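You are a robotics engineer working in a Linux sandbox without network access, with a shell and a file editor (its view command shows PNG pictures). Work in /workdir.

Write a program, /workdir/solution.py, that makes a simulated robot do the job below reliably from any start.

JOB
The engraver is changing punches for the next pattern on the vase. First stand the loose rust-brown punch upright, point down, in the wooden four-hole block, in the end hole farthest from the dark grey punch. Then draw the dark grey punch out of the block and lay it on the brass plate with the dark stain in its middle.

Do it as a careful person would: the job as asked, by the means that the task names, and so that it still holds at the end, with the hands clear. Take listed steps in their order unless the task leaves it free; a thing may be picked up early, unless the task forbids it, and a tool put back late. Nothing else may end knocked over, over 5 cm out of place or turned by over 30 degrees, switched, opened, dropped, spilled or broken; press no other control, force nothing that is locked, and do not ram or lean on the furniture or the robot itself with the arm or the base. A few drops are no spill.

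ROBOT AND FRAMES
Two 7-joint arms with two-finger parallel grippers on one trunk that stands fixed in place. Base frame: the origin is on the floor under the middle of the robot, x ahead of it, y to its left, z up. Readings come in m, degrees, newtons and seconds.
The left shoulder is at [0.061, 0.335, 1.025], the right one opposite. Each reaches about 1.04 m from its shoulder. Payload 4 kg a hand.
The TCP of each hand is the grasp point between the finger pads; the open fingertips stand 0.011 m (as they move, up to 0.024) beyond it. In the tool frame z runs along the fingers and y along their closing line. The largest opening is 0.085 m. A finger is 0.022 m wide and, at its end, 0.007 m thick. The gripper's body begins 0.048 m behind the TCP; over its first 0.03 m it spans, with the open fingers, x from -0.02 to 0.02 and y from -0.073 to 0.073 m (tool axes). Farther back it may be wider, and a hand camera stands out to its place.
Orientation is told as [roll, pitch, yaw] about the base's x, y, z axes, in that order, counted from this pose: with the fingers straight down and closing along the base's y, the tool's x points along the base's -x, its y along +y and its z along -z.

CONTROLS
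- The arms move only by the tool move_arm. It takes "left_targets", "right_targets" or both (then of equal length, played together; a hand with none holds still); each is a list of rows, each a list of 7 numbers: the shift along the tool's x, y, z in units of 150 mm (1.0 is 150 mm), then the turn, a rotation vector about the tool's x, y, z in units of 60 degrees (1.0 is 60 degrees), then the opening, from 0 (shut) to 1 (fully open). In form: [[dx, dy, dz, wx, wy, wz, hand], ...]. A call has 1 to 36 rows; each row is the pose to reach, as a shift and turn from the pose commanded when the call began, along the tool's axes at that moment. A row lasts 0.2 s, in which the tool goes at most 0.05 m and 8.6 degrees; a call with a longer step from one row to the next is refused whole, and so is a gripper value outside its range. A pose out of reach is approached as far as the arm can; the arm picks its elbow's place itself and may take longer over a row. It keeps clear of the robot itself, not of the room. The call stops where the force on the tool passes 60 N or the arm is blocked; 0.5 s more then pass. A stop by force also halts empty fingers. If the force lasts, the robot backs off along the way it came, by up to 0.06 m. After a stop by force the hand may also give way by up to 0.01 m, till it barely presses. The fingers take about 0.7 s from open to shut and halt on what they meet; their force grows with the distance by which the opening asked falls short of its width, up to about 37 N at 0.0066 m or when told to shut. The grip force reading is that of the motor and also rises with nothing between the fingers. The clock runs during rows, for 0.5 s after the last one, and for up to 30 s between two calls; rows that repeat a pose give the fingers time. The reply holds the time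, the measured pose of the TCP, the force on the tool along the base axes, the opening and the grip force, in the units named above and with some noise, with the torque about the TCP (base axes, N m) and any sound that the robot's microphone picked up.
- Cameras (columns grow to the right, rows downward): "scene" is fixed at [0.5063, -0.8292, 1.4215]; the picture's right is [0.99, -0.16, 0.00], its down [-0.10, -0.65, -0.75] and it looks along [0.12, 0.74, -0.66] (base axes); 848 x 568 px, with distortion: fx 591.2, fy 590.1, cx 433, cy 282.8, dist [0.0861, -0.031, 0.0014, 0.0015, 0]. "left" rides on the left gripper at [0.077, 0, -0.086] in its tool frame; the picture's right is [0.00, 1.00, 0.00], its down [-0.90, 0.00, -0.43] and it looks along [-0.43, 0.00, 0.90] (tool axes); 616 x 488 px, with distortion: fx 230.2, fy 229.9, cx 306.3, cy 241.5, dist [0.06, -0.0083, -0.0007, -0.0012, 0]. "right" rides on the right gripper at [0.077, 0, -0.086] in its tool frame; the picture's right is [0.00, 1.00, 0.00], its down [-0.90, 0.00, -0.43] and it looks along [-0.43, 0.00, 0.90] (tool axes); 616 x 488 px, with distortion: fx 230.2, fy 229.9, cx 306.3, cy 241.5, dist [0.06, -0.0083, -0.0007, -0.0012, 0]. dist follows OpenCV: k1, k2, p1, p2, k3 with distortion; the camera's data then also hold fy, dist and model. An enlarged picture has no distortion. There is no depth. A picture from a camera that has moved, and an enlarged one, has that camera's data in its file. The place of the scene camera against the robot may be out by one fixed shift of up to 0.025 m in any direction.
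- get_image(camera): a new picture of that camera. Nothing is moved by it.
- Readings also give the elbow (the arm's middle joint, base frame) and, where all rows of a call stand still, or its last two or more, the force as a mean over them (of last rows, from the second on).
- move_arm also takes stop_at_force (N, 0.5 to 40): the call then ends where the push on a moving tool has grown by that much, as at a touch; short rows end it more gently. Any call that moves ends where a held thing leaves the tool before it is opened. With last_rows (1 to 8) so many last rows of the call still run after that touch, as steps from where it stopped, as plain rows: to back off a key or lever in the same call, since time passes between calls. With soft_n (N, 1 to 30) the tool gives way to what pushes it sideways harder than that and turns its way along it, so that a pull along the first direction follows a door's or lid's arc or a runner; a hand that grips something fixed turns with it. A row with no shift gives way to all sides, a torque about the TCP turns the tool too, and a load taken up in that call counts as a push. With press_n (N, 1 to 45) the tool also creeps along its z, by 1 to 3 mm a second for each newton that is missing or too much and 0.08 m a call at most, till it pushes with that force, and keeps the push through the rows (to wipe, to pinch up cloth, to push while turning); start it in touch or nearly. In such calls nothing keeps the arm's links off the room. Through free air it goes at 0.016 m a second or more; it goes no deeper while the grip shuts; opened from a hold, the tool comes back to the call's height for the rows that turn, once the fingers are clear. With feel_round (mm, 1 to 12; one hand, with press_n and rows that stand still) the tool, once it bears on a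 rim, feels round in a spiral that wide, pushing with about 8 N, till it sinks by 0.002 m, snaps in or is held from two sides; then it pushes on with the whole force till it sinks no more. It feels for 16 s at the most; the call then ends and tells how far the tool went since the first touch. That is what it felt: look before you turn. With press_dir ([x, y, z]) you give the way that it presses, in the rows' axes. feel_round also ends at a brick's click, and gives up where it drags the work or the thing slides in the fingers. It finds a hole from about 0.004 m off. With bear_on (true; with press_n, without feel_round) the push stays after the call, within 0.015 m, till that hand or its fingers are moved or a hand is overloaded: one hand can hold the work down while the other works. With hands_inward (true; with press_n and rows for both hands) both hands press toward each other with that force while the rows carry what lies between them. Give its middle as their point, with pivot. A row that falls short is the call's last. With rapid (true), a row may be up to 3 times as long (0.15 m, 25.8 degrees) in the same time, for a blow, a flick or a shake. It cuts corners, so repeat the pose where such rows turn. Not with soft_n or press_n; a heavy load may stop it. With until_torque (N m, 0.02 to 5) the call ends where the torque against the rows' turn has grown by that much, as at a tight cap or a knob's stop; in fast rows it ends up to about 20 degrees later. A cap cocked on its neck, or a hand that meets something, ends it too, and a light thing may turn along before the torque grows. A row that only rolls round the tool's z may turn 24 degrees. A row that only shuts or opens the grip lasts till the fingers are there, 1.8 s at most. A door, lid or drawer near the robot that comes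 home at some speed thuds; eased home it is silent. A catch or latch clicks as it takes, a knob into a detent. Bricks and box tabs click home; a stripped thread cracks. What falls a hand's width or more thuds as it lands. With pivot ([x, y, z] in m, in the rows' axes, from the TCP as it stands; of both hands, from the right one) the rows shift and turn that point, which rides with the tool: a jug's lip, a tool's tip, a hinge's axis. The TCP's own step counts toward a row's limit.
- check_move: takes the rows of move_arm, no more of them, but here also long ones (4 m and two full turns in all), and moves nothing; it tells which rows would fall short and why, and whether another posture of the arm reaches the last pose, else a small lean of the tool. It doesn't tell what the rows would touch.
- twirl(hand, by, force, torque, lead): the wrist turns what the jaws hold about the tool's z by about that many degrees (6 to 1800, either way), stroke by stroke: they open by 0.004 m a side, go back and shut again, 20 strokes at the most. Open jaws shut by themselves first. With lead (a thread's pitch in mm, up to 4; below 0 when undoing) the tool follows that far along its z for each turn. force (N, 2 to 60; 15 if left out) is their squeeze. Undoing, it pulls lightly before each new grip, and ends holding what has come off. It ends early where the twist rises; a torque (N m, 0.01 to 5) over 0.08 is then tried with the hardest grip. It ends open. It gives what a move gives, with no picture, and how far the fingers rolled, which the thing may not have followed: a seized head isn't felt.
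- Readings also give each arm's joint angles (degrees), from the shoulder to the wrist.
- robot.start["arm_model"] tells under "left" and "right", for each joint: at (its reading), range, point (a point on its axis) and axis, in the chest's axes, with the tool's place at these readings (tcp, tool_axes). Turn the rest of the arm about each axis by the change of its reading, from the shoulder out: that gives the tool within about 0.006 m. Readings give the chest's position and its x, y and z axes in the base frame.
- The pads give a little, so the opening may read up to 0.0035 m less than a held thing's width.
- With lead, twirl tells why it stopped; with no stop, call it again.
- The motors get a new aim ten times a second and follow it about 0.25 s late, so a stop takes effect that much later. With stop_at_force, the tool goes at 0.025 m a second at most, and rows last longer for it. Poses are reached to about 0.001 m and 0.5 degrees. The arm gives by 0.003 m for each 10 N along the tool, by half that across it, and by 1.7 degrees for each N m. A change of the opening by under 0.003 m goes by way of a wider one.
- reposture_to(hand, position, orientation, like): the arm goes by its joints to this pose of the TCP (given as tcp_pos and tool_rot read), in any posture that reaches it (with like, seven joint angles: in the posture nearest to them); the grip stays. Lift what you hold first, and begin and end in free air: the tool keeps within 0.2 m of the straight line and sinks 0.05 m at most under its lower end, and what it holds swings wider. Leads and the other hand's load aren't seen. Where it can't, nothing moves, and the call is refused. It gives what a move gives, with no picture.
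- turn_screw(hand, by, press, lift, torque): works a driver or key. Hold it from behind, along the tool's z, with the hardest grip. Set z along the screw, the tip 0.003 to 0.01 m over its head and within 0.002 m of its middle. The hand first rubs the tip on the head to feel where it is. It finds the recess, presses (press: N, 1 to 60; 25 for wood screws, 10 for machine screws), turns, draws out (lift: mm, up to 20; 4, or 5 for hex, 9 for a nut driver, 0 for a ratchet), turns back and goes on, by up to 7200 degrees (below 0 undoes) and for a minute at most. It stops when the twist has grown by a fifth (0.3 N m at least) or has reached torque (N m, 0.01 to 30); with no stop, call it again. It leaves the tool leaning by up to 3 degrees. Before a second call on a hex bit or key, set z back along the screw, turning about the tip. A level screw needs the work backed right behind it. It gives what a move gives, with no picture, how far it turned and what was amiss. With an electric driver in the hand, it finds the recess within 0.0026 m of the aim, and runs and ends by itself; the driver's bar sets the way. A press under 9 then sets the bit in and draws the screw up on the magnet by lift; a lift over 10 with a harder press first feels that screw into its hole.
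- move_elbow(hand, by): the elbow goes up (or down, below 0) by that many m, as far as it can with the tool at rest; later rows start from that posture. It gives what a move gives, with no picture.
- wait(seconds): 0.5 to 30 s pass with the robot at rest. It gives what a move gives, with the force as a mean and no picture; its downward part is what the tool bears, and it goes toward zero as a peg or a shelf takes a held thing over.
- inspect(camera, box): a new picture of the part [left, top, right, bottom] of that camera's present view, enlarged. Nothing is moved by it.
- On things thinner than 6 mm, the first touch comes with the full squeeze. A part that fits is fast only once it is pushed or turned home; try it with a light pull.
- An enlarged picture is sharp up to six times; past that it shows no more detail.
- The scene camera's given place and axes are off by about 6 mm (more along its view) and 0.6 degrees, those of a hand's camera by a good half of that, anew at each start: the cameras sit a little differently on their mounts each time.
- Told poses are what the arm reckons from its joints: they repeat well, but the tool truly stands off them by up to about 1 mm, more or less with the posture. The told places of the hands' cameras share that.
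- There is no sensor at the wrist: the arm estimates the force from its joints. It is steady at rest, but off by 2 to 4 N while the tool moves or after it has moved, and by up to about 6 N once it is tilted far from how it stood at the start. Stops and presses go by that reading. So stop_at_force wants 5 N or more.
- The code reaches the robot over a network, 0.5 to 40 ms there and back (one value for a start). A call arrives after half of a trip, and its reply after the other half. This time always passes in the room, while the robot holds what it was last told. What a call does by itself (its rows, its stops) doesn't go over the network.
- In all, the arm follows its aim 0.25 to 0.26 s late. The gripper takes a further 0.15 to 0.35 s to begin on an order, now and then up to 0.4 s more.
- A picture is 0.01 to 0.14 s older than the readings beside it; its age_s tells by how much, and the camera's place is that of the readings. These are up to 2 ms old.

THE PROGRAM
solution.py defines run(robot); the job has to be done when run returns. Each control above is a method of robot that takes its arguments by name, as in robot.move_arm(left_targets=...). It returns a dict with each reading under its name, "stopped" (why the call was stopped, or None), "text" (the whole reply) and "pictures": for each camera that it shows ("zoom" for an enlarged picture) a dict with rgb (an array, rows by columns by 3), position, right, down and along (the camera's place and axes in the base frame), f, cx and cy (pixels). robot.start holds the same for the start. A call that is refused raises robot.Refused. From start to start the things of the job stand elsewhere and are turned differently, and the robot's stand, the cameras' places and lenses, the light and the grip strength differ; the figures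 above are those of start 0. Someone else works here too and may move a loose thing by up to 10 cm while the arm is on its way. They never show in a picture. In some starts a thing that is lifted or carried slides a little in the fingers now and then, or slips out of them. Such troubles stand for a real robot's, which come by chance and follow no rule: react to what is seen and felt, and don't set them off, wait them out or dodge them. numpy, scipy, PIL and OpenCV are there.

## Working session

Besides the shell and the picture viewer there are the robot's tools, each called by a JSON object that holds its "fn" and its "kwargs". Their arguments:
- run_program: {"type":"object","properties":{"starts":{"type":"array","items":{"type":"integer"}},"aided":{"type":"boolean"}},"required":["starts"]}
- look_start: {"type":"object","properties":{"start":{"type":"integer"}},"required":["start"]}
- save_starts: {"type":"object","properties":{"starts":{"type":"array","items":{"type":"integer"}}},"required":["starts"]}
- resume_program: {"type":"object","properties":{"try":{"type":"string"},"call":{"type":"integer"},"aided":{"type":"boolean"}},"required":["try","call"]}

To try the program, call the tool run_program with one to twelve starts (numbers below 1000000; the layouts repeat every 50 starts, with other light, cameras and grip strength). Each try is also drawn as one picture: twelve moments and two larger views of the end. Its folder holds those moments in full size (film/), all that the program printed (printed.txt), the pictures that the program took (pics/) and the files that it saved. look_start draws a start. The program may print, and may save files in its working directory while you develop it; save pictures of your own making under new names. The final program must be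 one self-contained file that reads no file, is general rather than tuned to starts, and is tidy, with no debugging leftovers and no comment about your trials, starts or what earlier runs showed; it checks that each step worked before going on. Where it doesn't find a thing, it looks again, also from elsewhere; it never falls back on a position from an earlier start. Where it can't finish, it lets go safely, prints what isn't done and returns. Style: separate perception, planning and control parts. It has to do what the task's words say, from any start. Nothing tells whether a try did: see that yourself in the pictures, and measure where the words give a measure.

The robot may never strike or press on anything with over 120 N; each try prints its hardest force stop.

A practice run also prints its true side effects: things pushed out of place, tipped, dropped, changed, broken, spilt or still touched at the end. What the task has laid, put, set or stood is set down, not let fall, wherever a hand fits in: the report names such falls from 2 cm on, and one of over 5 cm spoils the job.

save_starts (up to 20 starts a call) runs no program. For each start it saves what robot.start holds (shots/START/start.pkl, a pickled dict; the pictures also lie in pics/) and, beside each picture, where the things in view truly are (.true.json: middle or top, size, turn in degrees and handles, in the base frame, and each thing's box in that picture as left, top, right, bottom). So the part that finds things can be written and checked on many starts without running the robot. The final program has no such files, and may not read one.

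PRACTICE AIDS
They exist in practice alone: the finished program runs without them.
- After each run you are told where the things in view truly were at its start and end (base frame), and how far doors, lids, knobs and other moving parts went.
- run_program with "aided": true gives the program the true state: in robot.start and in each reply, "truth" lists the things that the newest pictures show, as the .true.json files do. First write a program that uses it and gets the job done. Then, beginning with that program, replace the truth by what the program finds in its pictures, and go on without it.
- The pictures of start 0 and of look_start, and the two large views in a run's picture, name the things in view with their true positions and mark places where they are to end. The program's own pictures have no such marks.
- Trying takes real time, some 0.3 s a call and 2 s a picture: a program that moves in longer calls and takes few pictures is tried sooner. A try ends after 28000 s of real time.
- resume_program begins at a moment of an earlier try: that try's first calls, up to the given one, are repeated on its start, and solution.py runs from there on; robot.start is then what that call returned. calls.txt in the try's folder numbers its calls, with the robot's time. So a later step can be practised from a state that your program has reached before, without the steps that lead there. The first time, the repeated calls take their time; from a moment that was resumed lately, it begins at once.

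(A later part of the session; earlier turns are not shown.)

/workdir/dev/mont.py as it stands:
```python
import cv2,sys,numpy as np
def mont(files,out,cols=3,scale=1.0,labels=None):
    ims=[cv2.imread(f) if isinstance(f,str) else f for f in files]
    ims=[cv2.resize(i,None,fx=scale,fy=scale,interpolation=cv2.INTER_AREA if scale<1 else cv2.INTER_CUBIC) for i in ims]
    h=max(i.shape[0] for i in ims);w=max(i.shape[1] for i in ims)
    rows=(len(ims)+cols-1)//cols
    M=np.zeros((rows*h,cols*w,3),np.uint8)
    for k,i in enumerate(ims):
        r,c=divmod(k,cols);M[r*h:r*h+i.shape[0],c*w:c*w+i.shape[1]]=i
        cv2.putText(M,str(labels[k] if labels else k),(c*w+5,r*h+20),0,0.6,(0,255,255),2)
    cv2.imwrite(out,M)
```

View /workdir/dev/m0.png

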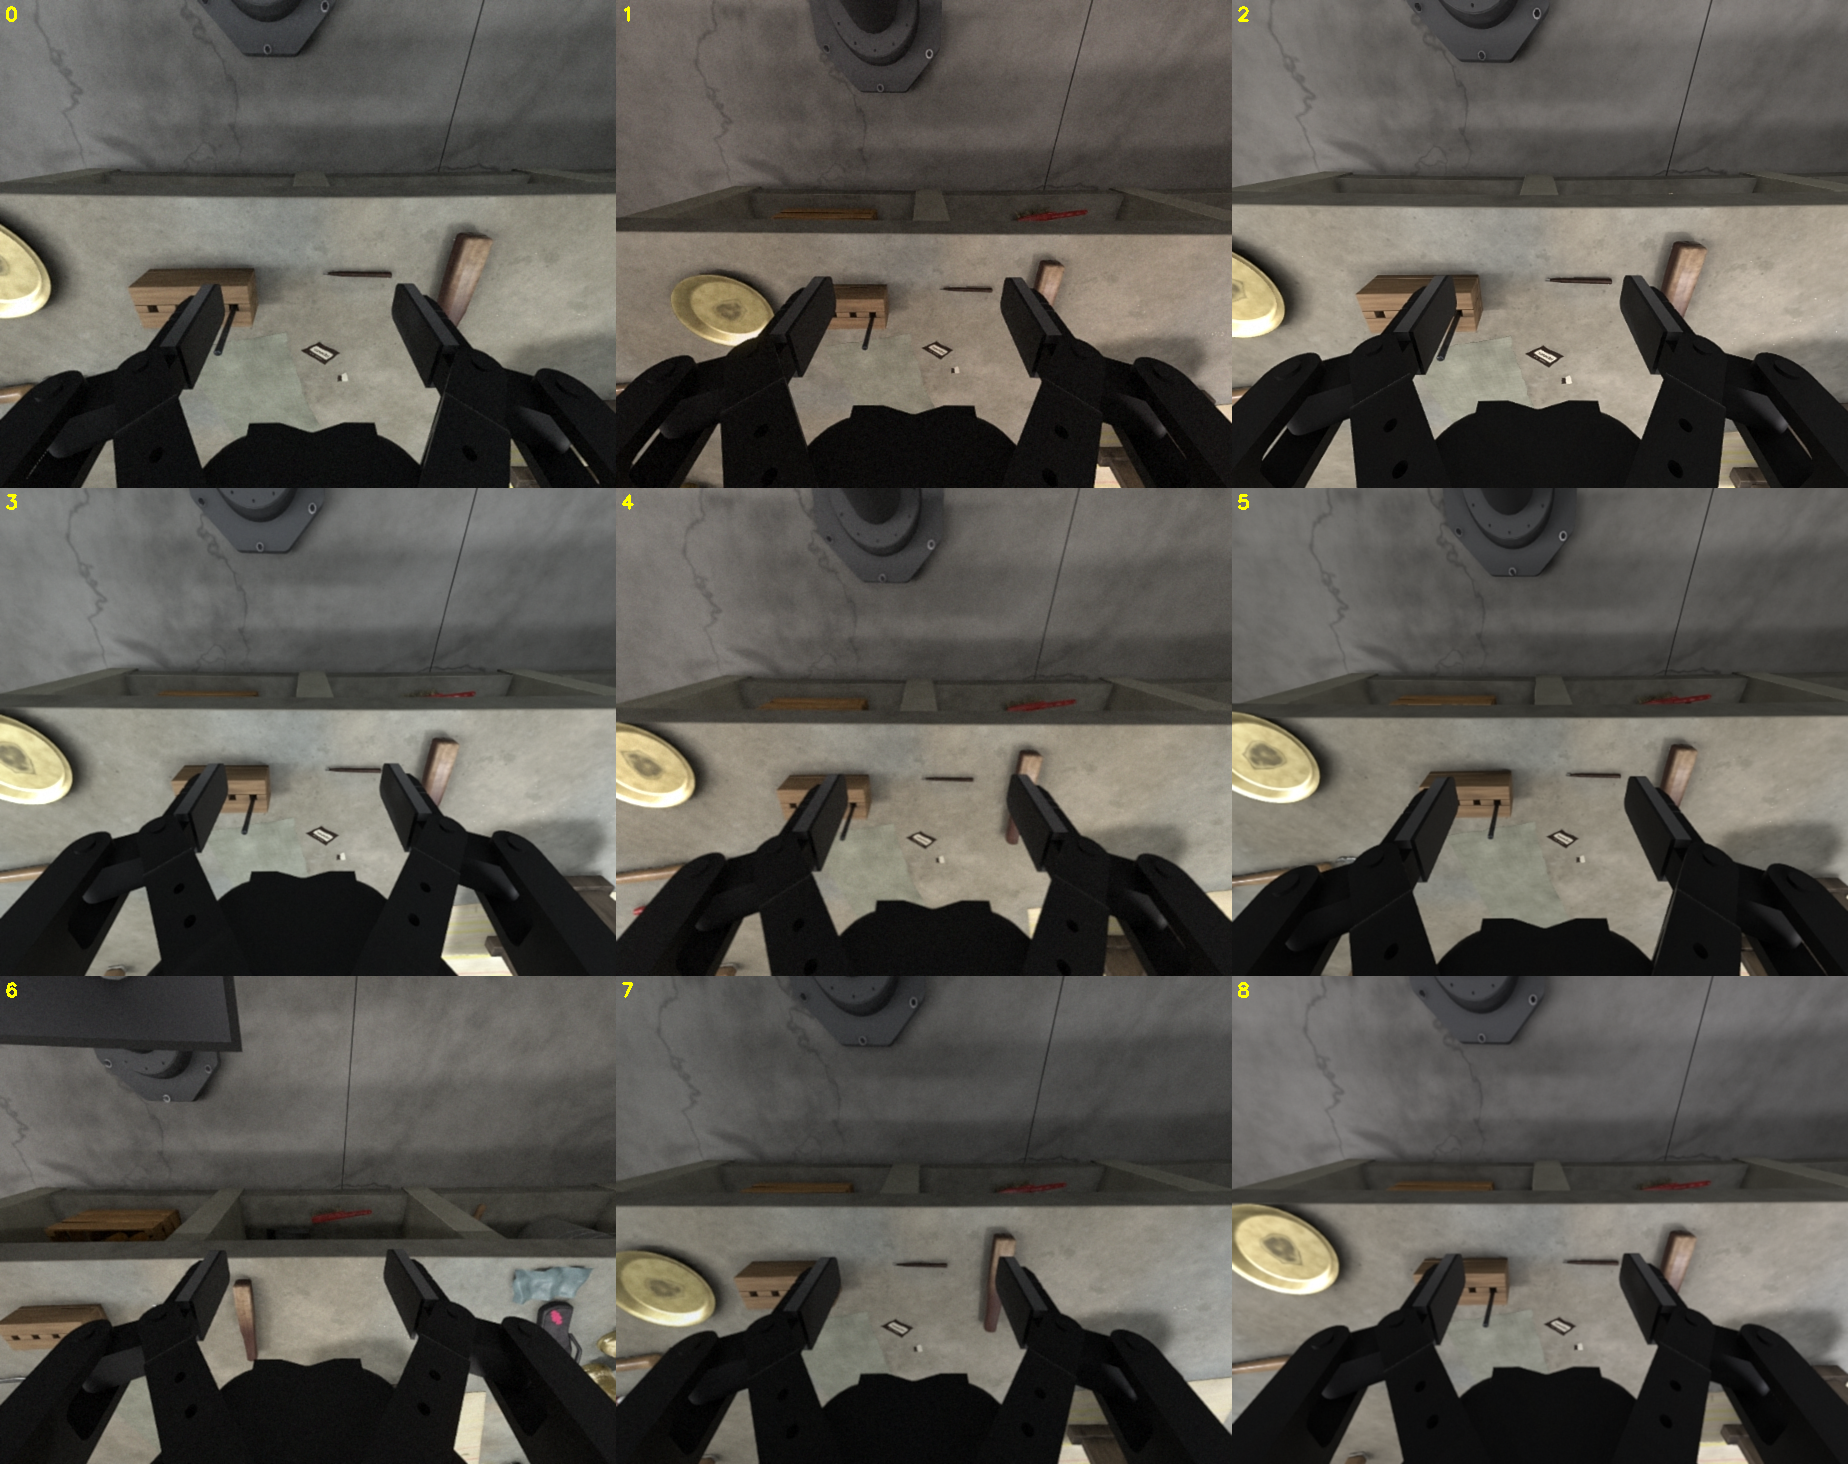

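```bash
cd /workdir; cat > dev/tab.py <<'E'
import json,pickle,numpy as np,sys,os
for i in map(int,sys.argv[1:]):
    T={}
    for c in ['scene','left','right']:
        for t in json.load(open(f'shots/{i}/pics/000_{c}.true.json'))['things']: T[t['name']]=t
    s=pickle.load(open(f'shots/{i}/start.pkl','rb'))
    g=lambda n,k:T.get(n,{}).get(k)
    print(i,'E',g('engraving punch','centre'),g('engraving punch','yaw'),'D',g('dot punch','centre'),g('dot punch','tilt'),'B',g('punch block','centre'),g('punch block','yaw'),'H',g('punch block hole','top'),'P',g('tarnished brass plate','centre'))
    L=s['pictures']['left']
    print('    ',s['left_tcp_pos'],s['right_tcp_pos'],np.round(L['position']-s['left_tcp_pos'],4),L['along'],L['f'],L['cx'],L['cy'],L['dist'])
E
python3 dev/tab.py $(seq 0 19)
```

```text
0 E [0.671, 0.207, 0.724] -91.0 D [0.704, 0.01, 0.789] 4 B [0.7, -0.05, 0.746] -90.0 H [0.7, -0.11, 0.732] P [0.643, -0.369, 0.73]
     [0.5299, 0.1218, 0.9708] [0.4577, -0.2932, 1.0225] [-0.0767 -0.0007  0.0859] [ 4.317e-01 -3.000e-04 -9.021e-01] 230.2 306.3 241.5 [ 0.06   -0.0083 -0.0007 -0.0012  0.    ]
1 E [0.671, 0.257, 0.724] -91.0 D [0.704, 0.06, 0.789] 4 B [0.7, 0.0, 0.746] -90.0 H [0.7, -0.06, 0.732] P [0.724, -0.265, 0.73]
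     [0.4309, 0.1604, 1.0527] [0.501, -0.211, 0.9922] [-0.0767  0.0004  0.0861] [ 0.4298  0.0013 -0.9029] 230.2 306.3 241.5 [ 0.06   -0.0083 -0.0007 -0.0012  0.    ]
2 E [0.671, 0.257, 0.724] -91.0 D [0.704, 0.06, 0.789] 4 B [0.7, 0.0, 0.746] -90.0 H [0.7, -0.06, 0.732] P [0.678, -0.33, 0.73]
     [0.5099, 0.1882, 0.9718] [0.5004, -0.2115, 1.0127] [-0.0768  0.0005  0.086 ] [ 4.302e-01  6.000e-04 -9.027e-01] 230.2 306.3 241.5 [ 0.06   -0.0083 -0.0007 -0.0012  0.    ]
3 E [0.721, 0.257, 0.724] -91.0 D [0.754, 0.06, 0.789] 4 B [0.75, 0.0, 0.746] -90.0 H [0.75, -0.06, 0.732] P [0.69, -0.379, 0.73]
     [0.5196, 0.1582, 1.0241] [0.4902, -0.2345, 0.9795] [-0.0772 -0.0002  0.0861] [ 4.316e-01 -3.000e-04 -9.021e-01] 230.2 306.3 241.5 [ 0.06   -0.0083 -0.0007 -0.0012  0.    ]
4 E [0.671, 0.207, 0.724] -91.0 D [0.704, 0.01, 0.789] 4 B [0.7, -0.05, 0.746] -90.0 H [0.7, -0.11, 0.732] P [0.631, -0.407, 0.73]
     [0.4338, 0.1532, 1.0515] [0.4798, -0.2555, 1.0561] [-0.0774 -0.0001  0.0859] [ 4.308e-01  6.000e-04 -9.024e-01] 230.2 306.3 241.5 [ 0.06   -0.0083 -0.0007 -0.0012  0.    ]
5 E [0.671, 0.207, 0.724] -91.0 D [0.704, 0.01, 0.789] 4 B [0.7, -0.05, 0.746] -90.0 H [0.7, -0.11, 0.732] P [0.622, -0.43, 0.73]
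     [0.4502, 0.0929, 1.043] [0.4963, -0.2222, 0.975] [-0.0766 -0.0004  0.0859] [ 4.289e-01  2.000e-04 -9.034e-01] 230.2 306.3 241.5 [ 0.06   -0.0083 -0.0007 -0.0012  0.    ]
6 E [0.671, 0.257, 0.724] -91.0 D [0.704, 0.06, 0.789] 4 B [0.7, 0.0, 0.746] -90.0 H [0.7, -0.06, 0.732] P [0.644, -0.329, 0.73]
     [0.3177, 0.5647, 1.0512] [0.4841, -0.2467, 1.0186] [-0.0773  0.0002  0.0857] [ 0.4308  0.0013 -0.9024] 230.2 306.3 241.5 [ 0.06   -0.0083 -0.0007 -0.0012  0.    ]
7 E [0.721, 0.207, 0.724] -91.0 D [0.754, 0.01, 0.789] 4 B [0.75, -0.05, 0.746] -90.0 H [0.75, -0.11, 0.732] P [0.772, -0.321, 0.73]
     [0.5005, 0.211, 1.0277] [0.5389, -0.3207, 0.9811] [-0.0772  0.0002  0.086 ] [ 4.308e-01  4.000e-04 -9.025e-01] 230.2 306.3 241.5 [ 0.06   -0.0083 -0.0007 -0.0012  0.    ]
8 E [0.721, 0.307, 0.724] -91.0 D [0.754, 0.11, 0.789] 4 B [0.75, 0.05, 0.746] -90.0 H [0.75, -0.01, 0.732] P [0.684, -0.286, 0.73]
     [0.5051, 0.2003, 1.0265] [0.443, -0.1225, 1.0677] [-0.0767 -0.0003  0.0859] [ 4.303e-01  1.000e-04 -9.027e-01] 230.2 306.3 241.5 [ 0.06   -0.0083 -0.0007 -0.0012  0.    ]
9 E [0.771, 0.307, 0.724] -91.0 D [0.804, 0.11, 0.789] 4 B None None H [0.8, -0.01, 0.732] P [0.774, -0.397, 0.73]
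     [0.4021, 0.6581, 1.0077] [0.4848, -0.2457, 1.0676] [-0.0763  0.0007  0.0859] [ 0.429   0.     -0.9033] 230.2 306.3 241.5 [ 0.06   -0.0083 -0.0007 -0.0012  0.    ]
10 E [0.771, 0.257, 0.724] -91.0 D [0.804, 0.06, 0.789] 4 B None None H [0.8, -0.06, 0.732] P [0.779, -0.33, 0.73]
     [0.485, 0.2446, 1.0171] [0.5295, -0.2927, 0.9702] [-0.0768  0.0007  0.0861] [ 0.4302 -0.002  -0.9027] 230.2 306.3 241.5 [ 0.06   -0.0083 -0.0007 -0.0012  0.    ]
11 E [0.671, 0.207, 0.724] -91.0 D [0.704, 0.01, 0.789] 4 B [0.7, -0.05, 0.746] -90.0 H [0.7, -0.11, 0.732] P [0.688, -0.36, 0.73]
     [0.5111, 0.1845, 0.974] [0.4779, -0.2594, 1.0235] [-0.077   0.0003  0.086 ] [ 0.4301 -0.0014 -0.9028] 230.2 306.3 241.5 [ 0.06   -0.0083 -0.0007 -0.0012  0.    ]
12 E [0.721, 0.207, 0.724] -91.0 D [0.754, 0.01, 0.789] 4 B [0.75, -0.05, 0.746] -90.0 H [0.75, -0.11, 0.732] P [0.733, -0.405, 0.73]
     [0.5217, 0.1523, 0.9783] [0.4825, -0.2494, 1.0559] [-0.0772  0.0001  0.086 ] [ 4.308e-01 -3.000e-04 -9.024e-01] 230.2 306.3 241.5 [ 0.06   -0.0083 -0.0007 -0.0012  0.    ]
13 E [0.721, 0.307, 0.724] -91.0 D [0.754, 0.11, 0.789] 4 B None None H [0.75, -0.01, 0.732] P [0.722, -0.256, 0.73]
     [0.4189, 0.1898, 1.0702] [0.4399, -0.1321, 1.0606] [-0.0768 -0.0004  0.0862] [ 4.301e-01 -5.000e-04 -9.027e-01] 230.2 306.3 241.5 [ 0.06   -0.0083 -0.0007 -0.0012  0.    ]
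14 E [0.671, 0.207, 0.724] -91.0 D [0.704, 0.01, 0.789] 4 B [0.7, -0.05, 0.746] -90.0 H [0.7, -0.11, 0.732] P [0.725, -0.415, 0.73]
     [0.5255, 0.1383, 1.0324] [0.4725, -0.2693, 1.0092] [-0.0771  0.0012  0.0858] [ 0.432  -0.0022 -0.9019] 230.2 306.3 241.5 [ 0.06   -0.0083 -0.0007 -0.0012  0.    ]
15 E [0.671, 0.257, 0.724] -91.0 D [0.704, 0.06, 0.789] 4 B [0.7, 0.0, 0.746] -90.0 H [0.7, -0.06, 0.732] P [0.744, -0.366, 0.73]
     [0.5803, 0.2641, 0.9616] [0.4976, -0.2937, 1.0164] [-0.0768 -0.0001  0.0862] [ 4.282e-01 -3.000e-04 -9.037e-01] 230.2 306.3 241.5 [ 0.06   -0.0083 -0.0007 -0.0012  0.    ]
16 E [0.721, 0.257, 0.724] -91.0 D [0.754, 0.06, 0.789] 4 B [0.75, 0.0, 0.746] -90.0 H [0.75, -0.06, 0.732] P [0.715, -0.28, 0.73]
     [0.4917, 0.2316, 1.0643] [0.5121, -0.1826, 0.9736] [-0.0764  0.0002  0.0862] [ 0.4302  0.002  -0.9027] 230.2 306.3 241.5 [ 0.06   -0.0083 -0.0007 -0.0012  0.    ]
17 E [0.721, 0.257, 0.724] -91.0 D [0.754, 0.06, 0.789] 4 B [0.75, 0.0, 0.746] -90.0 H [0.75, -0.06, 0.732] P [0.702, -0.232, 0.73]
     [0.4814, 0.2526, 1.0159] [0.5153, -0.1738, 1.0391] [-0.0766 -0.0004  0.086 ] [ 0.4319  0.003  -0.9019] 230.2 306.3 241.5 [ 0.06   -0.0083 -0.0007 -0.0012  0.    ]
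18 E [0.671, 0.257, 0.724] -91.0 D [0.704, 0.06, 0.789] 4 B [0.7, 0.0, 0.746] -90.0 H [0.7, -0.06, 0.732] P [0.703, -0.332, 0.73]
     [0.518, 0.2523, 0.9728] [0.495, -0.2255, 1.06] [-0.0771  0.0004  0.0859] [ 4.304e-01 -6.000e-04 -9.026e-01] 230.2 306.3 241.5 [ 0.06   -0.0083 -0.0007 -0.0012  0.    ]
19 E [0.671, 0.207, 0.724] -91.0 D [0.704, 0.01, 0.789] 4 B [0.7, -0.05, 0.746] -90.0 H [0.7, -0.11, 0.732] P [0.708, -0.383, 0.73]
     [0.4315, 0.1595, 1.0641] [0.5357, -0.3257, 0.9837] [-0.0766  0.0003  0.0861] [ 4.304e-01  8.000e-04 -9.026e-01] 230.2 306.3 241.5 [ 0.06   -0.0083 -0.0007 -0.0012  0.    ]
```

```bash
cd /workdir; cat > solution.py <<'E'
import numpy as np, pickle, time
from scipy.spatial.transform import Rotation as Rot
R0=np.diag([-1.,1,-1])
UP=np.array([0,0,1.])
def unit(v): v=np.asarray(v,float); return v/np.linalg.norm(v)
class Bot:
    def __init__(s,robot):
        s.r=robot; s.last=robot.start; s.grip={'left':1.,'right':1.}; s.truth={}
        s.note(robot.start)
    def note(s,rep):
        if 'left_tcp_pos' in rep: s.last=rep
        tr=rep.get('truth')
        if tr:
            if isinstance(tr,dict): tr=tr.get('things',tr)
            for t in tr: s.truth[t['name']]=t
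        return rep
    def pose(s,h):
        return np.array(s.last[h+'_tcp_pos']), Rot.from_euler('xyz',s.last[h+'_tool_rot'],degrees=True).as_matrix()@R0
    def go(s,h,p,R=None,grip=None,step=0.035,turn=7,hold=0,**kw):
        p0,Ra=s.pose(h)
        if R is None: R=Ra
        if grip is not None: s.grip[h]=grip
        d=Ra.T@(np.asarray(p)-p0); w=Rot.from_matrix(Ra.T@R).as_rotvec()
        n=int(max(1,np.ceil(np.linalg.norm(d)/step),np.ceil(np.degrees(np.linalg.norm(w))/turn)))
        rows=[[*(d*k/n/0.15),*(np.degrees(w)*k/n/60),s.grip[h]] for k in range(1,n+1)]
        rows+= [rows[-1]]*hold
        rows=[[float(x) for x in r] for r in rows]
        t=time.time()
        rep=s.note(s.r.move_arm(**{h+'_targets':rows},**kw))
        p1,R1=s.pose(h)
        print(h,'t',rep['t'],'err',np.round((p1-p)*1000,1),round(np.degrees(Rot.from_matrix(R1.T@R).magnitude()),2),'stop',rep['stopped'],'F',rep[h+'_ft_force'],'w',rep[h+'_grip_width'],rep[h+'_grasp_force'],'q',rep[h+'_joint angles'],list(rep['pictures']),round(time.time()-t,1))
        return rep
def frame(tipdir,side,beta):
    # tipdir: punch axis to the point; side: direction from punch toward the wrist, normal to the axis
    z=np.sin(beta)*tipdir-np.cos(beta)*side
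    x=np.cos(beta)*tipdir+np.sin(beta)*side
    return np.column_stack([x,np.cross(z,x),z])
def run(robot):
    b=Bot(robot); print(robot.start.get('truth'))
    E=b.truth['engraving punch']; c=np.array(E['centre']); H=np.array(b.truth['punch block hole']['top'])
    D=np.array(b.truth['dot punch']['centre']); P=np.array(b.truth['tarnished brass plate']['centre'])
    t=np.array([np.cos(np.radians(E['yaw'])),np.sin(np.radians(E['yaw'])),0])
    beta=np.radians(35)
    R=frame(t,UP,beta)
    corner=np.array([-0.011,0,0.024])
    g=c-t*0.025; g[2]=0.72
    p=g-R@corner
    b.go('left',p+UP*0.12,R,grip=0.5)
    rep=robot.get_image(camera='left'); print(rep.keys(),rep['text'])
    rep=robot.inspect(camera='left',box=[208,100,408,300]); print(rep['text'],{k:(v if k!='rgb' else v.shape) for k,v in rep['pictures']['zoom'].items()})
    b.go('left',p+UP*0.04,R,grip=0.3)
    robot.get_image(camera='left');robot.inspect(camera='left',box=[208,120,408,320])
    rep=b.go('left',p-UP*0.01,R,step=0.004,stop_at_force=6); print(rep['text'])
    p1,_=b.pose('left'); print('touch',p1-p)
    robot.get_image(camera='scene')
    b.go('left',p1+UP*0.002,R)
    b.go('left',p1+UP*0.002,R,grip=0,hold=3)
    robot.get_image(camera='left')
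    b.go('left',p1+UP*0.15,R)
    robot.get_image(camera='left');robot.inspect(camera='left',box=[208,120,408,320])
    b.note(robot.get_image(camera='scene')); print(b.truth['engraving punch'],b.pose('left'))
    tip=R.T@(c+t*0.0575-(p1+UP*0.002))
    R2=frame(-UP,np.array([-1.,0,0]),beta)
    top=H.copy(); top[2]=0.772
    b.go('left',top+UP*0.08-R2@tip,R2)
    b.note(robot.get_image(camera='scene')); print(b.truth['engraving punch'],b.pose('left'))
    robot.get_image(camera='left')
    b.go('left',top+UP*0.015-R2@tip,R2)
    robot.get_image(camera='left');robot.inspect(camera='left',box=[208,120,408,320])
    rep=b.go('left',top-UP*0.045-R2@tip,R2,step=0.004,stop_at_force=6); print(rep['text'])
    b.note(robot.get_image(camera='scene')); print(b.truth['engraving punch'],b.pose('left'))
    p1,_=b.pose('left')
    b.go('left',p1,R2,grip=0.4,hold=2)
    b.go('left',p1-R2[:,2]*0.1,R2)
    robot.get_image(camera='left')
    b.go('left',[0.5,0.3,1.0],R0)
    # dark punch
    g=D+UP*0.03
    p=g-R2@(corner+np.array([0.007*np.sin(beta),0,-0.007*np.cos(beta)]))
    b.go('right',p-R2[:,2]*0.1,R2,grip=0.4)
    robot.get_image(camera='right');robot.inspect(camera='right',box=[208,160,408,360])
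    b.go('right',p,R2)
    b.go('right',p,R2,grip=0,hold=3)
    b.go('right',p+UP*0.08,R2,step=0.01)
    robot.get_image(camera='right')
    R3=frame(np.array([0,-1.,0]),UP,beta)
    g=P+np.array([0,0.03,0]); g[2]=0.722
    p=g-R3@corner
    b.go('right',p+UP*0.15,R3)
    robot.get_image(camera='right')
    b.go('right',p+UP*0.03,R3)
    rep=b.go('right',p-UP*0.01,R3,step=0.004,stop_at_force=6); print(rep['text'])
    p1,_=b.pose('right'); print('touch',p1-p)
    robot.get_image(camera='scene')
    b.go('right',p1+UP*0.001,R3,grip=0.3,hold=2)
    b.go('right',p1+UP*0.15,R3)
    robot.get_image(camera='right')
E
```

```text
(no output)
```

{"fn": "run_program", "kwargs": {"starts": [0], "aided": true}}

```text
start 0: the program crashed; ended at 40 s after 38 calls; force stops 0; side effects: dot punch is still touched; picture: runs/002_start0/film.png
truly, at the start (base frame, m): engraving punch middle [0.671, 0.207, 0.724], turned -91.0 degrees; punch block hole top [0.7, -0.11, 0.732], turned -90.0 degrees; dot punch middle [0.704, 0.01, 0.789], turned -90.0 degrees; tarnished brass plate middle [0.643, -0.369, 0.73], turned -128.0 degrees; punch block middle [0.7, -0.05, 0.746], turned -90.0 degrees; wooden beater middle [0.72, 0.37, 0.736], turned 0.0 degrees; empty sachet middle [0.862, 0.153, 0.721], its own corners [[0.862, 0.191, 0.722], [0.855, 0.11, 0.721], [0.899, 0.161, 0.72], [0.899, 0.161, 0.72]], 100% lying open
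truly, at the end (base frame, m): engraving punch middle [0.706, -0.11, 0.788], turned -180.0 degrees; punch block hole top [0.7, -0.11, 0.732], turned -90.0 degrees; dot punch middle [0.66, -0.225, 0.867], turned -33.0 degrees; tarnished brass plate middle [0.643, -0.369, 0.73], turned -128.0 degrees; punch block middle [0.7, -0.05, 0.746], turned -90.0 degrees; spanner middle [0.92, -0.3, 0.725], turned -85.0 degrees; wooden beater middle [0.72, 0.37, 0.736], turned 0.0 degrees; empty sachet middle [0.862, 0.153, 0.721], its own corners [[0.862, 0.191, 0.722], [0.855, 0.11, 0.721], [0.899, 0.161, 0.72], [0.899, 0.161, 0.72]], 100% lying open
ow 16 (left hand): the force on the tool changed by as much as was asked; the commanded pose now lies on the row's line, as far along as the tool got
{'name': 'engraving punch', 'centre': [0.699, -0.11, 0.789], 'size': [0.01, 0.01, 0.115], 'yaw': 180.0, 'tilt': 1, 'foot_top_z': [0.732, 0.847]} (array([ 0.6768, -0.1102,  0.8195]), array([[-5.72138031e-01, -2.37310687e-03,  8.20153914e-01],
       [-2.99573510e-03,  9.99995190e-01,  8.03655830e-04],
       [-8.20151876e-01, -1.99716180e-03, -5.72142388e-01]]))
left t 21.5 err [-0.3  0.3  0. ] 0.2 stop None F [0.2, -0.8, 1.5] w 0.0346 0.1 q [67.5, 63.5, 32.3, 79.9, 64.1, 19.0, 61.6] [] 1.3
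left t 22.7 err [-0.9  0.2 -0.4] 0.61 stop None F [0.7, -0.8, 1.5] w 0.0346 0.1 q [76.5, 53.1, 32.9, 91.6, 64.8, 22.9, 60.8] [] 1.0
left t 26.0 err [-1.2 -0.2  0.7] 0.46 stop None F [1.0, 0.2, 0.4] w 0.0346 0.0 q [-7.4, 20.9, -15.7, 90.2, 5.9, 69.3, 170.5] [] 2.8
right t 29.4 err [-0.  -0.7 -0. ] 0.28 stop None F [1.8, -1.1, 0.7] w 0.0338 0.0 q [21.6, 53.4, -44.4, 105.2, 113.5, 69.2, 48.7] [] 3.8
right t 31.3 err [-0.3  1.3  1.4] 0.5 stop None F [4.3, -1.8, 0.3] w 0.0338 0.0 q [19.2, 62.8, -39.9, 93.9, 121.6, 62.7, 51.7] [] 1.5
right t 33.4 err [ 0.3  0.2 -0.6] 0.36 stop None F [0.6, 1.4, 1.1] w 0.0097 37.0 q [19.2, 62.8, -40.0, 93.3, 120.4, 62.3, 52.7] [] 2.9
right t 35.7 err [ 0.4 -1.5  0. ] 0.14 stop None F [2.2, 0.3, -0.9] w 0.0097 36.4 q [17.4, 54.2, -43.1, 93.0, 111.7, 60.7, 61.4] [] 3.4
right t 39.1 err [ 16.9 130.9   1. ] 45.89 stop None F [0.7, 0.3, -0.9] w 0.0097 36.4 q [-11.9, 70.0, -86.8, 74.9, 88.1, 95.8, 175.4] [] 4.7
right t 39.8 err [ 17.  130.9 121.3] 45.99 stop None F [0.7, -0.6, -0.8] w 0.0097 36.5 q [-11.8, 73.0, -91.7, 74.9, 92.3, 99.8, 175.2] [] 0.9
Traceback (most recent call last):
  File "solution.py", line 92, in run
    rep=b.go('right',p-UP*0.01,R3,step=0.004,stop_at_force=6); print(rep['text'])
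  File "solution.py", line 29, in go
    rep=s.note(s.r.move_arm(**{h+'_targets':rows},**kw))
               ~~~~~~~~~~~~^^^^^^^^^^^^^^^^^^^^^^^^^^^^
Refused: the rows must be a list of 1 to 36 entries
```

```bash
cd /workdir; ls runs/002_start0 runs/002_start0/pics; cut -c1-330 runs/002_start0/printed.txt | grep -v -E '^(right_|left_|chest)' | head -40; cat runs/002_start0/pics/*zoom*.json | head -3
```

```text
runs/002_start0:
calls.txt
film
film.png
pics
printed.txt
solution.py

runs/002_start0/pics:
000_left.json
000_left.png
000_right.json
000_right.png
000_scene.json
000_scene.png
002_left.json
002_left.png
003_zoom.json
003_zoom.png
005_left.json
005_left.png
006_zoom.json
006_zoom.png
009_scene.json
009_scene.png
012_left.json
012_left.png
014_left.json
014_left.png
015_zoom.json
015_zoom.png
016_scene.json
016_scene.png
018_scene.json
018_scene.png
019_left.json
019_left.png
021_left.json
021_left.png
022_zoom.json
022_zoom.png
025_scene.json
025_scene.png
028_left.json
028_left.png
032_right.json
032_right.png
033_zoom.json
033_zoom.png
038_right.json
038_right.png
041_right.json
041_right.png
[{'name': 'engraving punch', 'centre': [0.671, 0.207, 0.724], 'size': [0.01, 0.01, 0.115], 'yaw': -91.0, 'tilt': 89, 'foot_top_z': [0.719, 0.73]}, {'name': 'punch block hole', 'top': [0.7, -0.11, 0.732], 'size': [0.014, 0.014], 'yaw': -90.0}, {'name': 'dot punch', 'centre': [0.704, 0.01, 0.789], 'size': [0.01, 0.01, 0.115], 'yaw
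left t 3.4 err [-0.2 -0.3 -0.1] 0.22 stop None F [2.2, -2.6, 0.7] w 0.0425 0.0 q [-18.0, 57.2, -23.0, 62.9, -17.3, 66.8, 103.0] [] 3.2
dict_keys(['stopped', 'text', 'taken', 'truth', 'pictures']) taken
2.47 times; it has an f, cx and cy of its own {'position': array([0.6713, 0.2229, 0.9802]), 'right': array([-9.999e-01,  1.740e-02,  5.000e-04]), 'down': array([ 0.0171,  0.9856, -0.1686]), 'along': array([-0.0035, -0.1686, -0.9857]), 'f': 569.6, 'cx': 303.5, 'cy': 343.0, 'age_s': 0.042, 'rgb': (488, 616, 3)}
left t 4.5 err [0.1 0.3 0.2] 0.14 stop None F [1.4, -2.7, 1.5] w 0.0252 0.1 q [-18.1, 63.7, -22.9, 64.9, -16.4, 59.5, 106.8] [] 1.3
left t 7.5 err [-0.2  0.3 10.2] 0.22 stop stopped in row 13 (left hand): the force on the tool changed by as much as was asked; the commanded pose now lies on the row's line, as far along as the tool got F [0.9, 0.2, 2.2] w 0.0252 0.0 q [-17.6, 67.2, -21.7, 64.9, -17.4, 56.5, 109.4] [] 2.6
t: 7.5
left joints allow a turn about the tool's z of: [100.0, -310.0]
stopped in row 13 (left hand): the force on the tool changed by as much as was asked; the commanded pose now lies on the row's line, as far along as the tool got
touch [-0.0002193   0.00034937  0.00023101]
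left t 8.3 err [ 0.2  0.  -0.2] 0.4 stop None F [1.6, 0.0, 1.3] w 0.0252 0.1 q [-17.9, 67.1, -21.9, 65.2, -17.7, 56.4, 109.3] [] 0.7
left t 9.6 err [ 0.2 -0.1 -0.5] 0.36 stop None F [2.9, -0.3, 0.7] w 0.0097 36.9 q [-17.5, 67.0, -21.7, 64.8, -17.2, 56.7, 109.3] [] 1.4
left t 11.1 err [-0.8  0.3  0.3] 0.18 stop None F [2.1, -2.1, 0.3] w 0.0097 37.5 q [-18.0, 54.7, -23.1, 61.7, -17.3, 69.7, 101.4] [] 2.4
{'name': 'engraving punch', 'centre': [0.67, 0.207, 0.873], 'size': [0.01, 0.01, 0.115], 'yaw': -169.0, 'tilt': 90, 'foot_top_z': [0.868, 0.878]} (array([0.6705, 0.2374, 0.8965]), array([[-0.01715503, -0.99981652, -0.00852212],
       [-0.81897239,  0.01894058, -0.57352025],
       [ 0.57357644, -0.00285937, -0.81914705]]))
left t 15.3 err [ 1.7 -0.1  1.2] 0.06 stop None F [0.8, -1.4, 0.0] w 0.0097 36.8 q [61.1, 49.6, 20.4, 77.6, 58.6, 30.4, 81.3] [] 5.0
{'name': 'engraving punch', 'centre': [0.7, -0.11, 0.911], 'size': [0.01, 0.01, 0.115], 'yaw': 180.0, 'tilt': 1, 'foot_top_z': [0.853, 0.969]} (array([ 0.6775, -0.1099,  0.9408]), array([[-5.73575563e-01, -3.15638586e-04,  8.19152595e-01],
       [-1.00107922e-03,  9.99999449e-01, -3.15638586e-04],
       [-8.19152044e-01, -1.00107922e-03, -5.73575563e-01]]))
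left t 16.4 err [-0.9  0.4  0.1] 0.2 stop None F [0.8, 0.2, -0.1] w 0.0097 36.9 q [65.0, 56.5, 27.3, 80.0, 61.3, 23.6, 70.9] [] 1.3
left t 20.4 err [ 1.  -0.4  4.9] 0.2 stop stopped in row 16 (left hand): the force on the tool changed by as much as was asked; the commanded pose now lies on the row's line, as far along as the tool got F [-0.5, -0.7, 2.0] w 0.0094 36.7 q [67.4, 63.6, 32.2, 79.8, 64.1, 19.1, 61.7] [] 4.5
t: 20.4
left joints allow a turn about the tool's z of: [120.0, -340.0]
stopped in row 16 (left hand): the force on the tool changed by as much as was asked; the commanded pose now lies on the row's line, as far along as the tool got
{'name': 'engraving punch', 'centre': [0.699, -0.11, 0.789], 'size': [0.01, 0.01, 0.115], 'yaw': 180.0, 'tilt': 1, 'foot_top_z': [0.732, 0.847]} (array([ 0.6768, -0.1102,  0.8195]), array([[-5.72138031e-01, -2.37310687e-03,  8.20153914e-01],
       [-2.99573510e-03,  9.99995190e-01,  8.03655830e-04],
       [-8.20151876e-01, -1.99716180e-03, -5.72142388e-01]]))
left t 21.5 err [-0.3  0.3  0. ] 0.2 stop None F [0.2, -0.8, 1.5] w 0.0346 0.1 q [67.5, 63.5, 32.3, 79.9, 64.1, 19.0, 61.6] [] 1.3
left t 22.7 err [-0.9  0.2 -0.4] 0.61 stop None F [0.7, -0.8, 1.5] w 0.0346 0.1 q [76.5, 53.1, 32.9, 91.6, 64.8, 22.9, 60.8] [] 1.0
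left t 26.0 err [-1.2 -0.2  0.7] 0.46 stop None F [1.0, 0.2, 0.4] w 0.0346 0.0 q [-7.4, 20.9, -15.7, 90.2, 5.9, 69.3, 170.5] [] 2.8
right t 29.4 err [-0.  -0.7 -0. ] 0.28 stop None F [1.8, -1.1, 0.7] w 0.0338 0.0 q [21.6, 53.4, -44.4, 105.2, 113.5, 69.2, 48.7] [] 3.8
right t 31.3 err [-0.3  1.3  1.4] 0.5 stop None F [4.3, -1.8, 0.3] w 0.0338 0.0 q [19.2, 62.8, -39.9, 93.9, 121.6, 62.7, 51.7] [] 1.5
right t 33.4 err [ 0.3  0.2 -0.6] 0.36 stop None F [0.6, 1.4, 1.1] w 0.0097 37.0 q [19.2, 62.8, -40.0, 93.3, 120.4, 62.3, 52.7] [] 2.9
right t 35.7 err [ 0.4 -1.5  0. ] 0.14 stop None F [2.2, 0.3, -0.9] w 0.0097 36.4 q [17.4, 54.2, -43.1, 93.0, 111.7, 60.7, 61.4] [] 3.4
right t 39.1 err [ 16.9 130.9   1. ] 45.89 stop None F [0.7, 0.3, -0.9] w 0.0097 36.4 q [-11.9, 70.0, -86.8, 74.9, 88.1, 95.8, 175.4] [] 4.7
right t 39.8 err [ 17.  130.9 121.3] 45.99 stop None F [0.7, -0.6, -0.8] w 0.0097 36.5 q [-11.8, 73.0, -91.7, 74.9, 92.3, 99.8, 175.2] [] 0.9
Traceback (most recent call last):
{"position": [0.6713, 0.2229, 0.9802], "right": [-0.9999, 0.0174, 0.0005], "down": [0.0171, 0.9856, -0.1686], "along": [-0.0035, -0.1686, -0.9857], "f": 569.6, "cx": 303.5, "cy": 343.0, "age_s": 0.042}{"position": [0.6716, 0.2228, 0.9004], "right": [-0.9998, 0.0202, -0.0007], "down": [0.02, 0.9865, -0.1628], "along": [-0.0027, -0.1628, -0.9867], "f": 567.4, "cx": 303.5, "cy": 295.0, "age_s": 0.044}{"position": [0.67, 0.2235, 1.0111], "right": [-0.9998, 0.0193, -0.0037], "down": [0.0195, 0.986, -0.1655], "along": [0.0004, -0.1655, -0.9862], "f": 567.4, "cx": 303.5, "cy": 295.0, "age_s": 0.025}{"position": [0.5606, -0.1101, 0.8613], "right": [-0.0023, 1.0, -0.001], "down": [0.1662, 0.0013, 0.9861], "along": [0.9861, 0.0021, -0.1662], "f": 567.4, "cx": 303.5, "cy": 295.0, "age_s": 0.02}{"position": [0.4896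, 0.0096, 0.868], "right": [0.0029, 1.0, -0.0011], "down": [0.1676, 0.0006, 0.9859], "along": [0.9859, -0.003, -0.1676], "f": 566.9, "cx": 303.5, "cy": 199.3, "age_s": 0.03}
```

View /workdir/runs/002_start0/film.png

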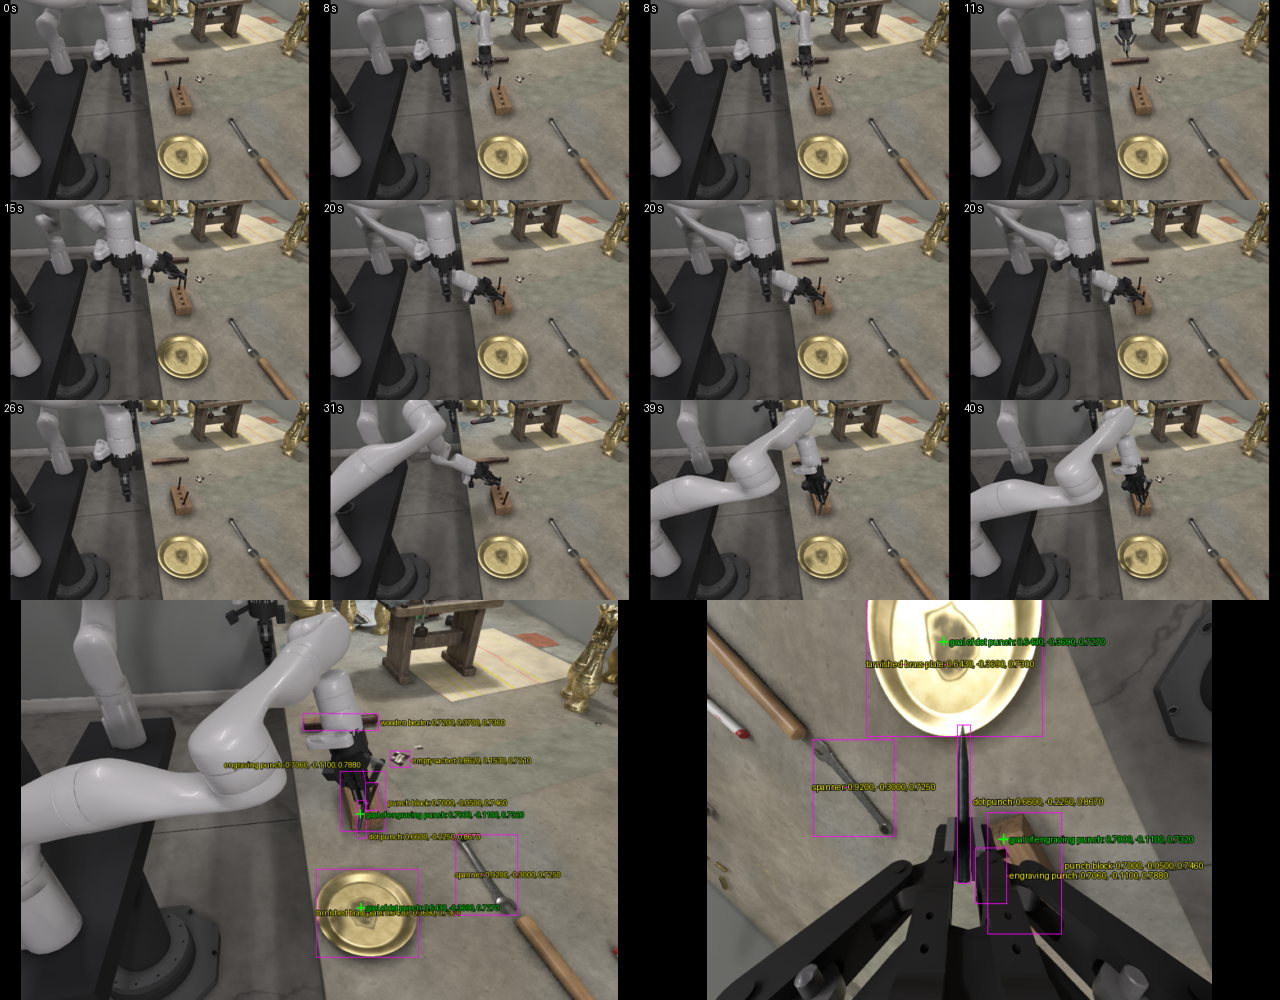

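```bash
cd /workdir; python3 -c "
import sys;sys.path.insert(0,'dev')
from mont import mont
n=['002_left','003_zoom','006_zoom','014_left','015_zoom','021_left','022_zoom','028_left','033_zoom']
mont([f'runs/002_start0/pics/{i}.png' for i in n],'dev/m0.png',3,1,n)
"; cat runs/002_start0/calls.txt | cut -c1-100 | head -20
```

```text
1 3.4 s move_arm
2 3.4 s get_image
3 3.4 s inspect
4 4.5 s move_arm
5 4.5 s get_image
6 4.5 s inspect
7 7.5 s move_arm
8 7.6 s get_image
9 8.3 s move_arm
10 9.6 s move_arm
11 9.6 s get_image
12 11.1 s move_arm
13 11.1 s get_image
14 11.1 s inspect
15 11.1 s get_image
16 15.3 s move_arm
17 15.3 s get_image
18 15.3 s get_image
19 16.4 s move_arm
20 16.4 s get_image
```

View /workdir/dev/m0.png

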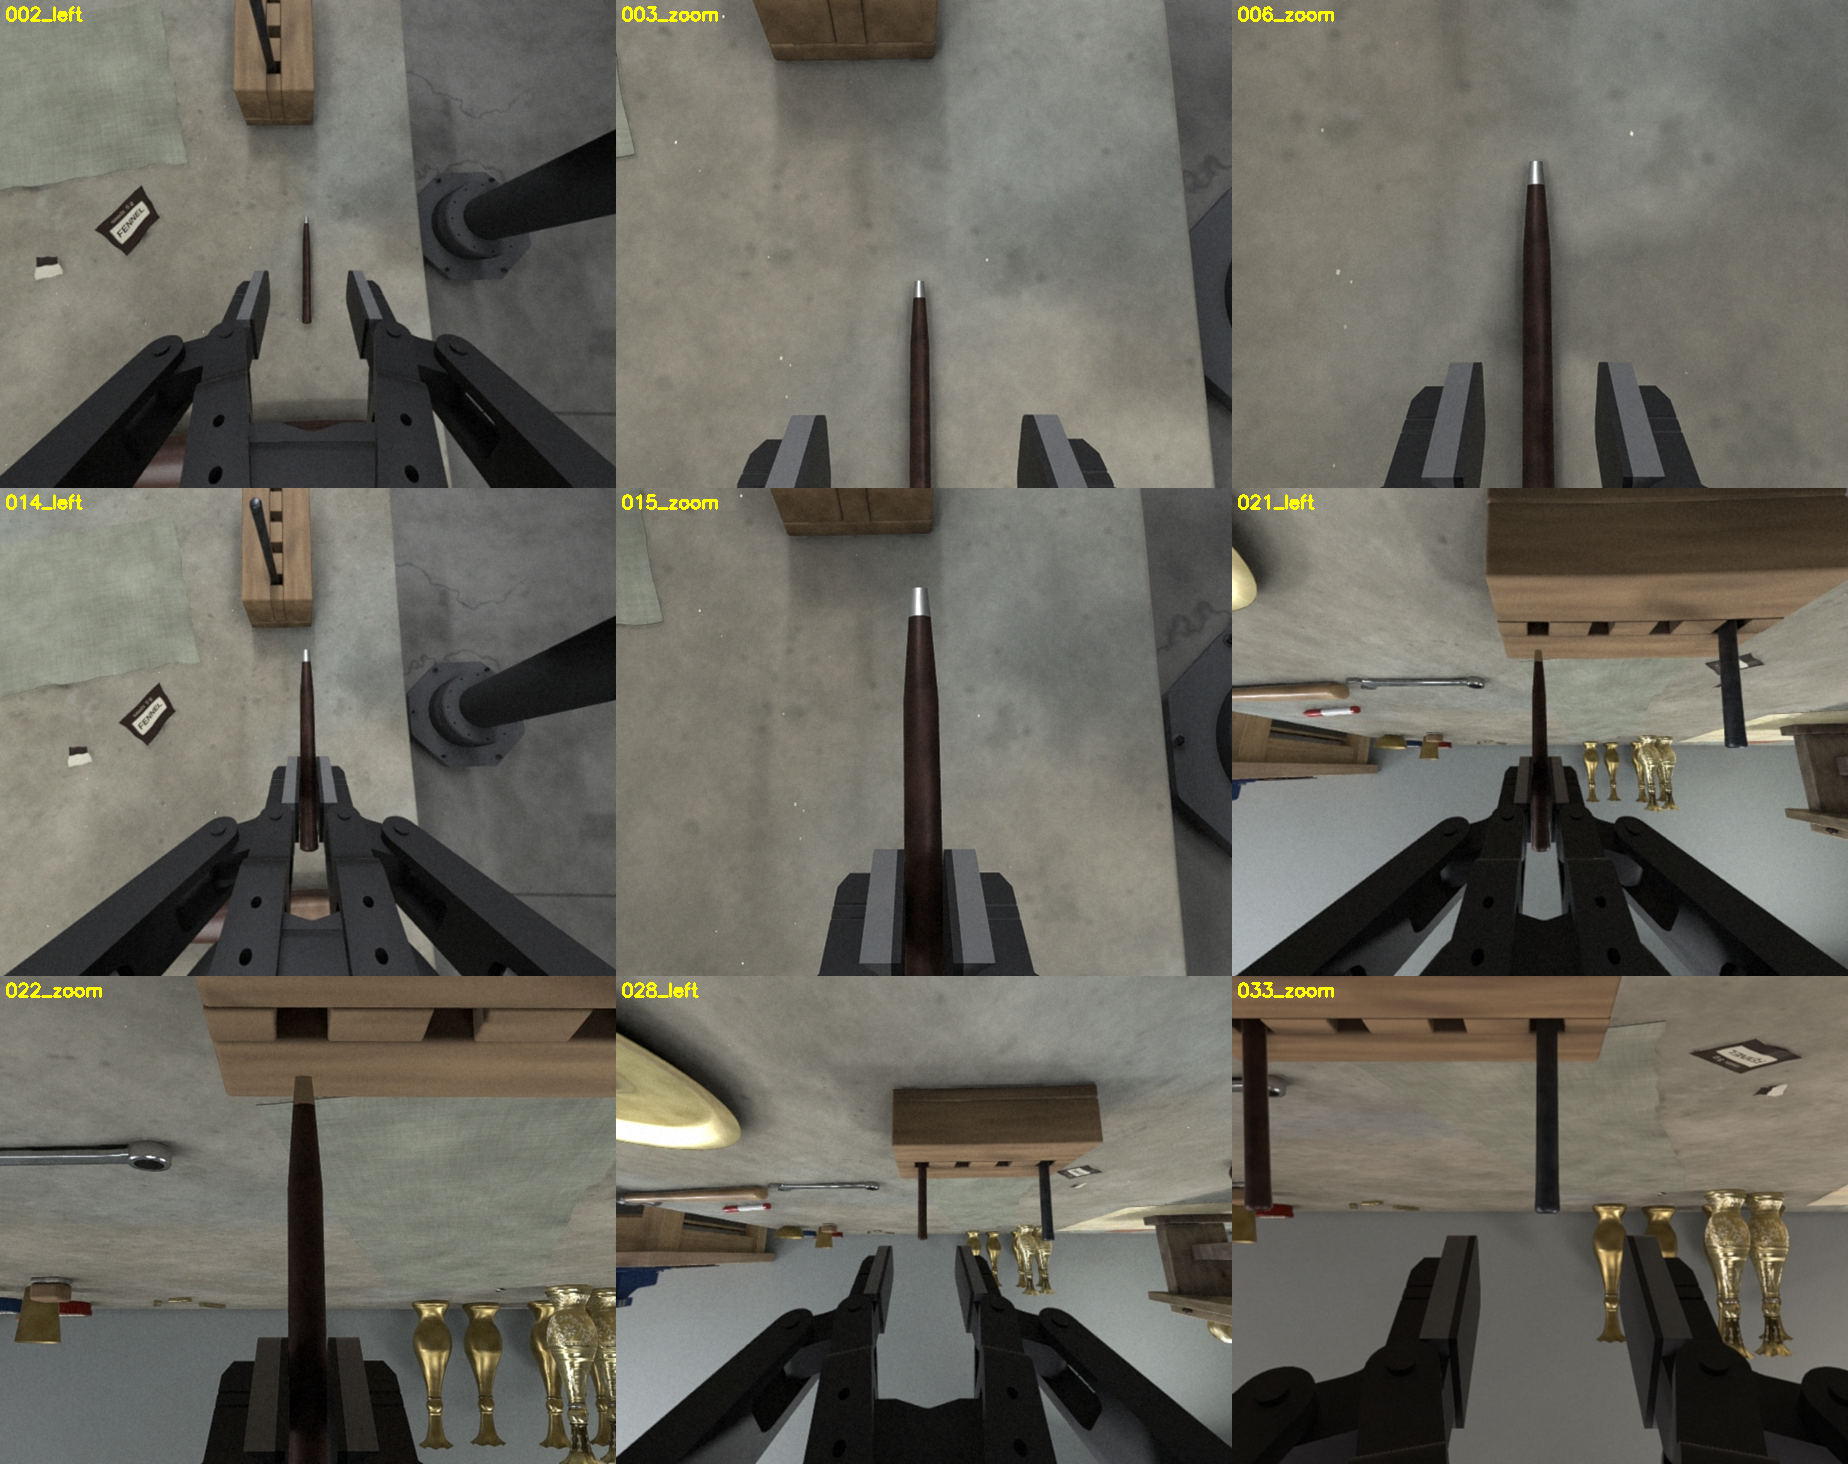

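```bash
cd /workdir; cat > dev/lib0.py <<'E'
import pickle,numpy as np,cv2,json
def start(i): return pickle.load(open(f'/workdir/shots/{i}/start.pkl','rb'))
E
python3 -c "
import sys;sys.path.insert(0,'dev')
from mont import mont
from lib0 import *
ims=[]
for i,c in [(0,'left'),(3,'left'),(4,'right'),(6,'left')]:
    p=start(i)['pictures'][c]; im=p['rgb'][250:410,160:460,::-1].copy()
    im=(255*(im/255.)**0.6).astype(np.uint8)
    im=cv2.resize(im,None,fx=3,fy=3,interpolation=cv2.INTER_CUBIC)
    a=np.array([-0.4305,0,0.9026]);d=np.array([-0.9026,0,-0.4305]);r=np.array([0,1,0.]);o=np.array([0.077,0,-0.086])
    for sg in (-1,1):
      for x in (-.011,.011):
        for y in (.0425,.049):
          for z in (.011,.011-.0375):
            v=np.array([x,sg*y,z])-o; u=np.array([v@r,v@d])/(v@a); u=u*(1+.06*(u@u)); u=u*230+[306.3,241.5]
            cv2.circle(im,(int((u[0]-160+.5)*3),int((u[1]-250+.5)*3)),2,(0,0,255),-1)
    ims.append(im)
mont(ims,'dev/m0.png',2,1)
"
```

```text
(no output)
```

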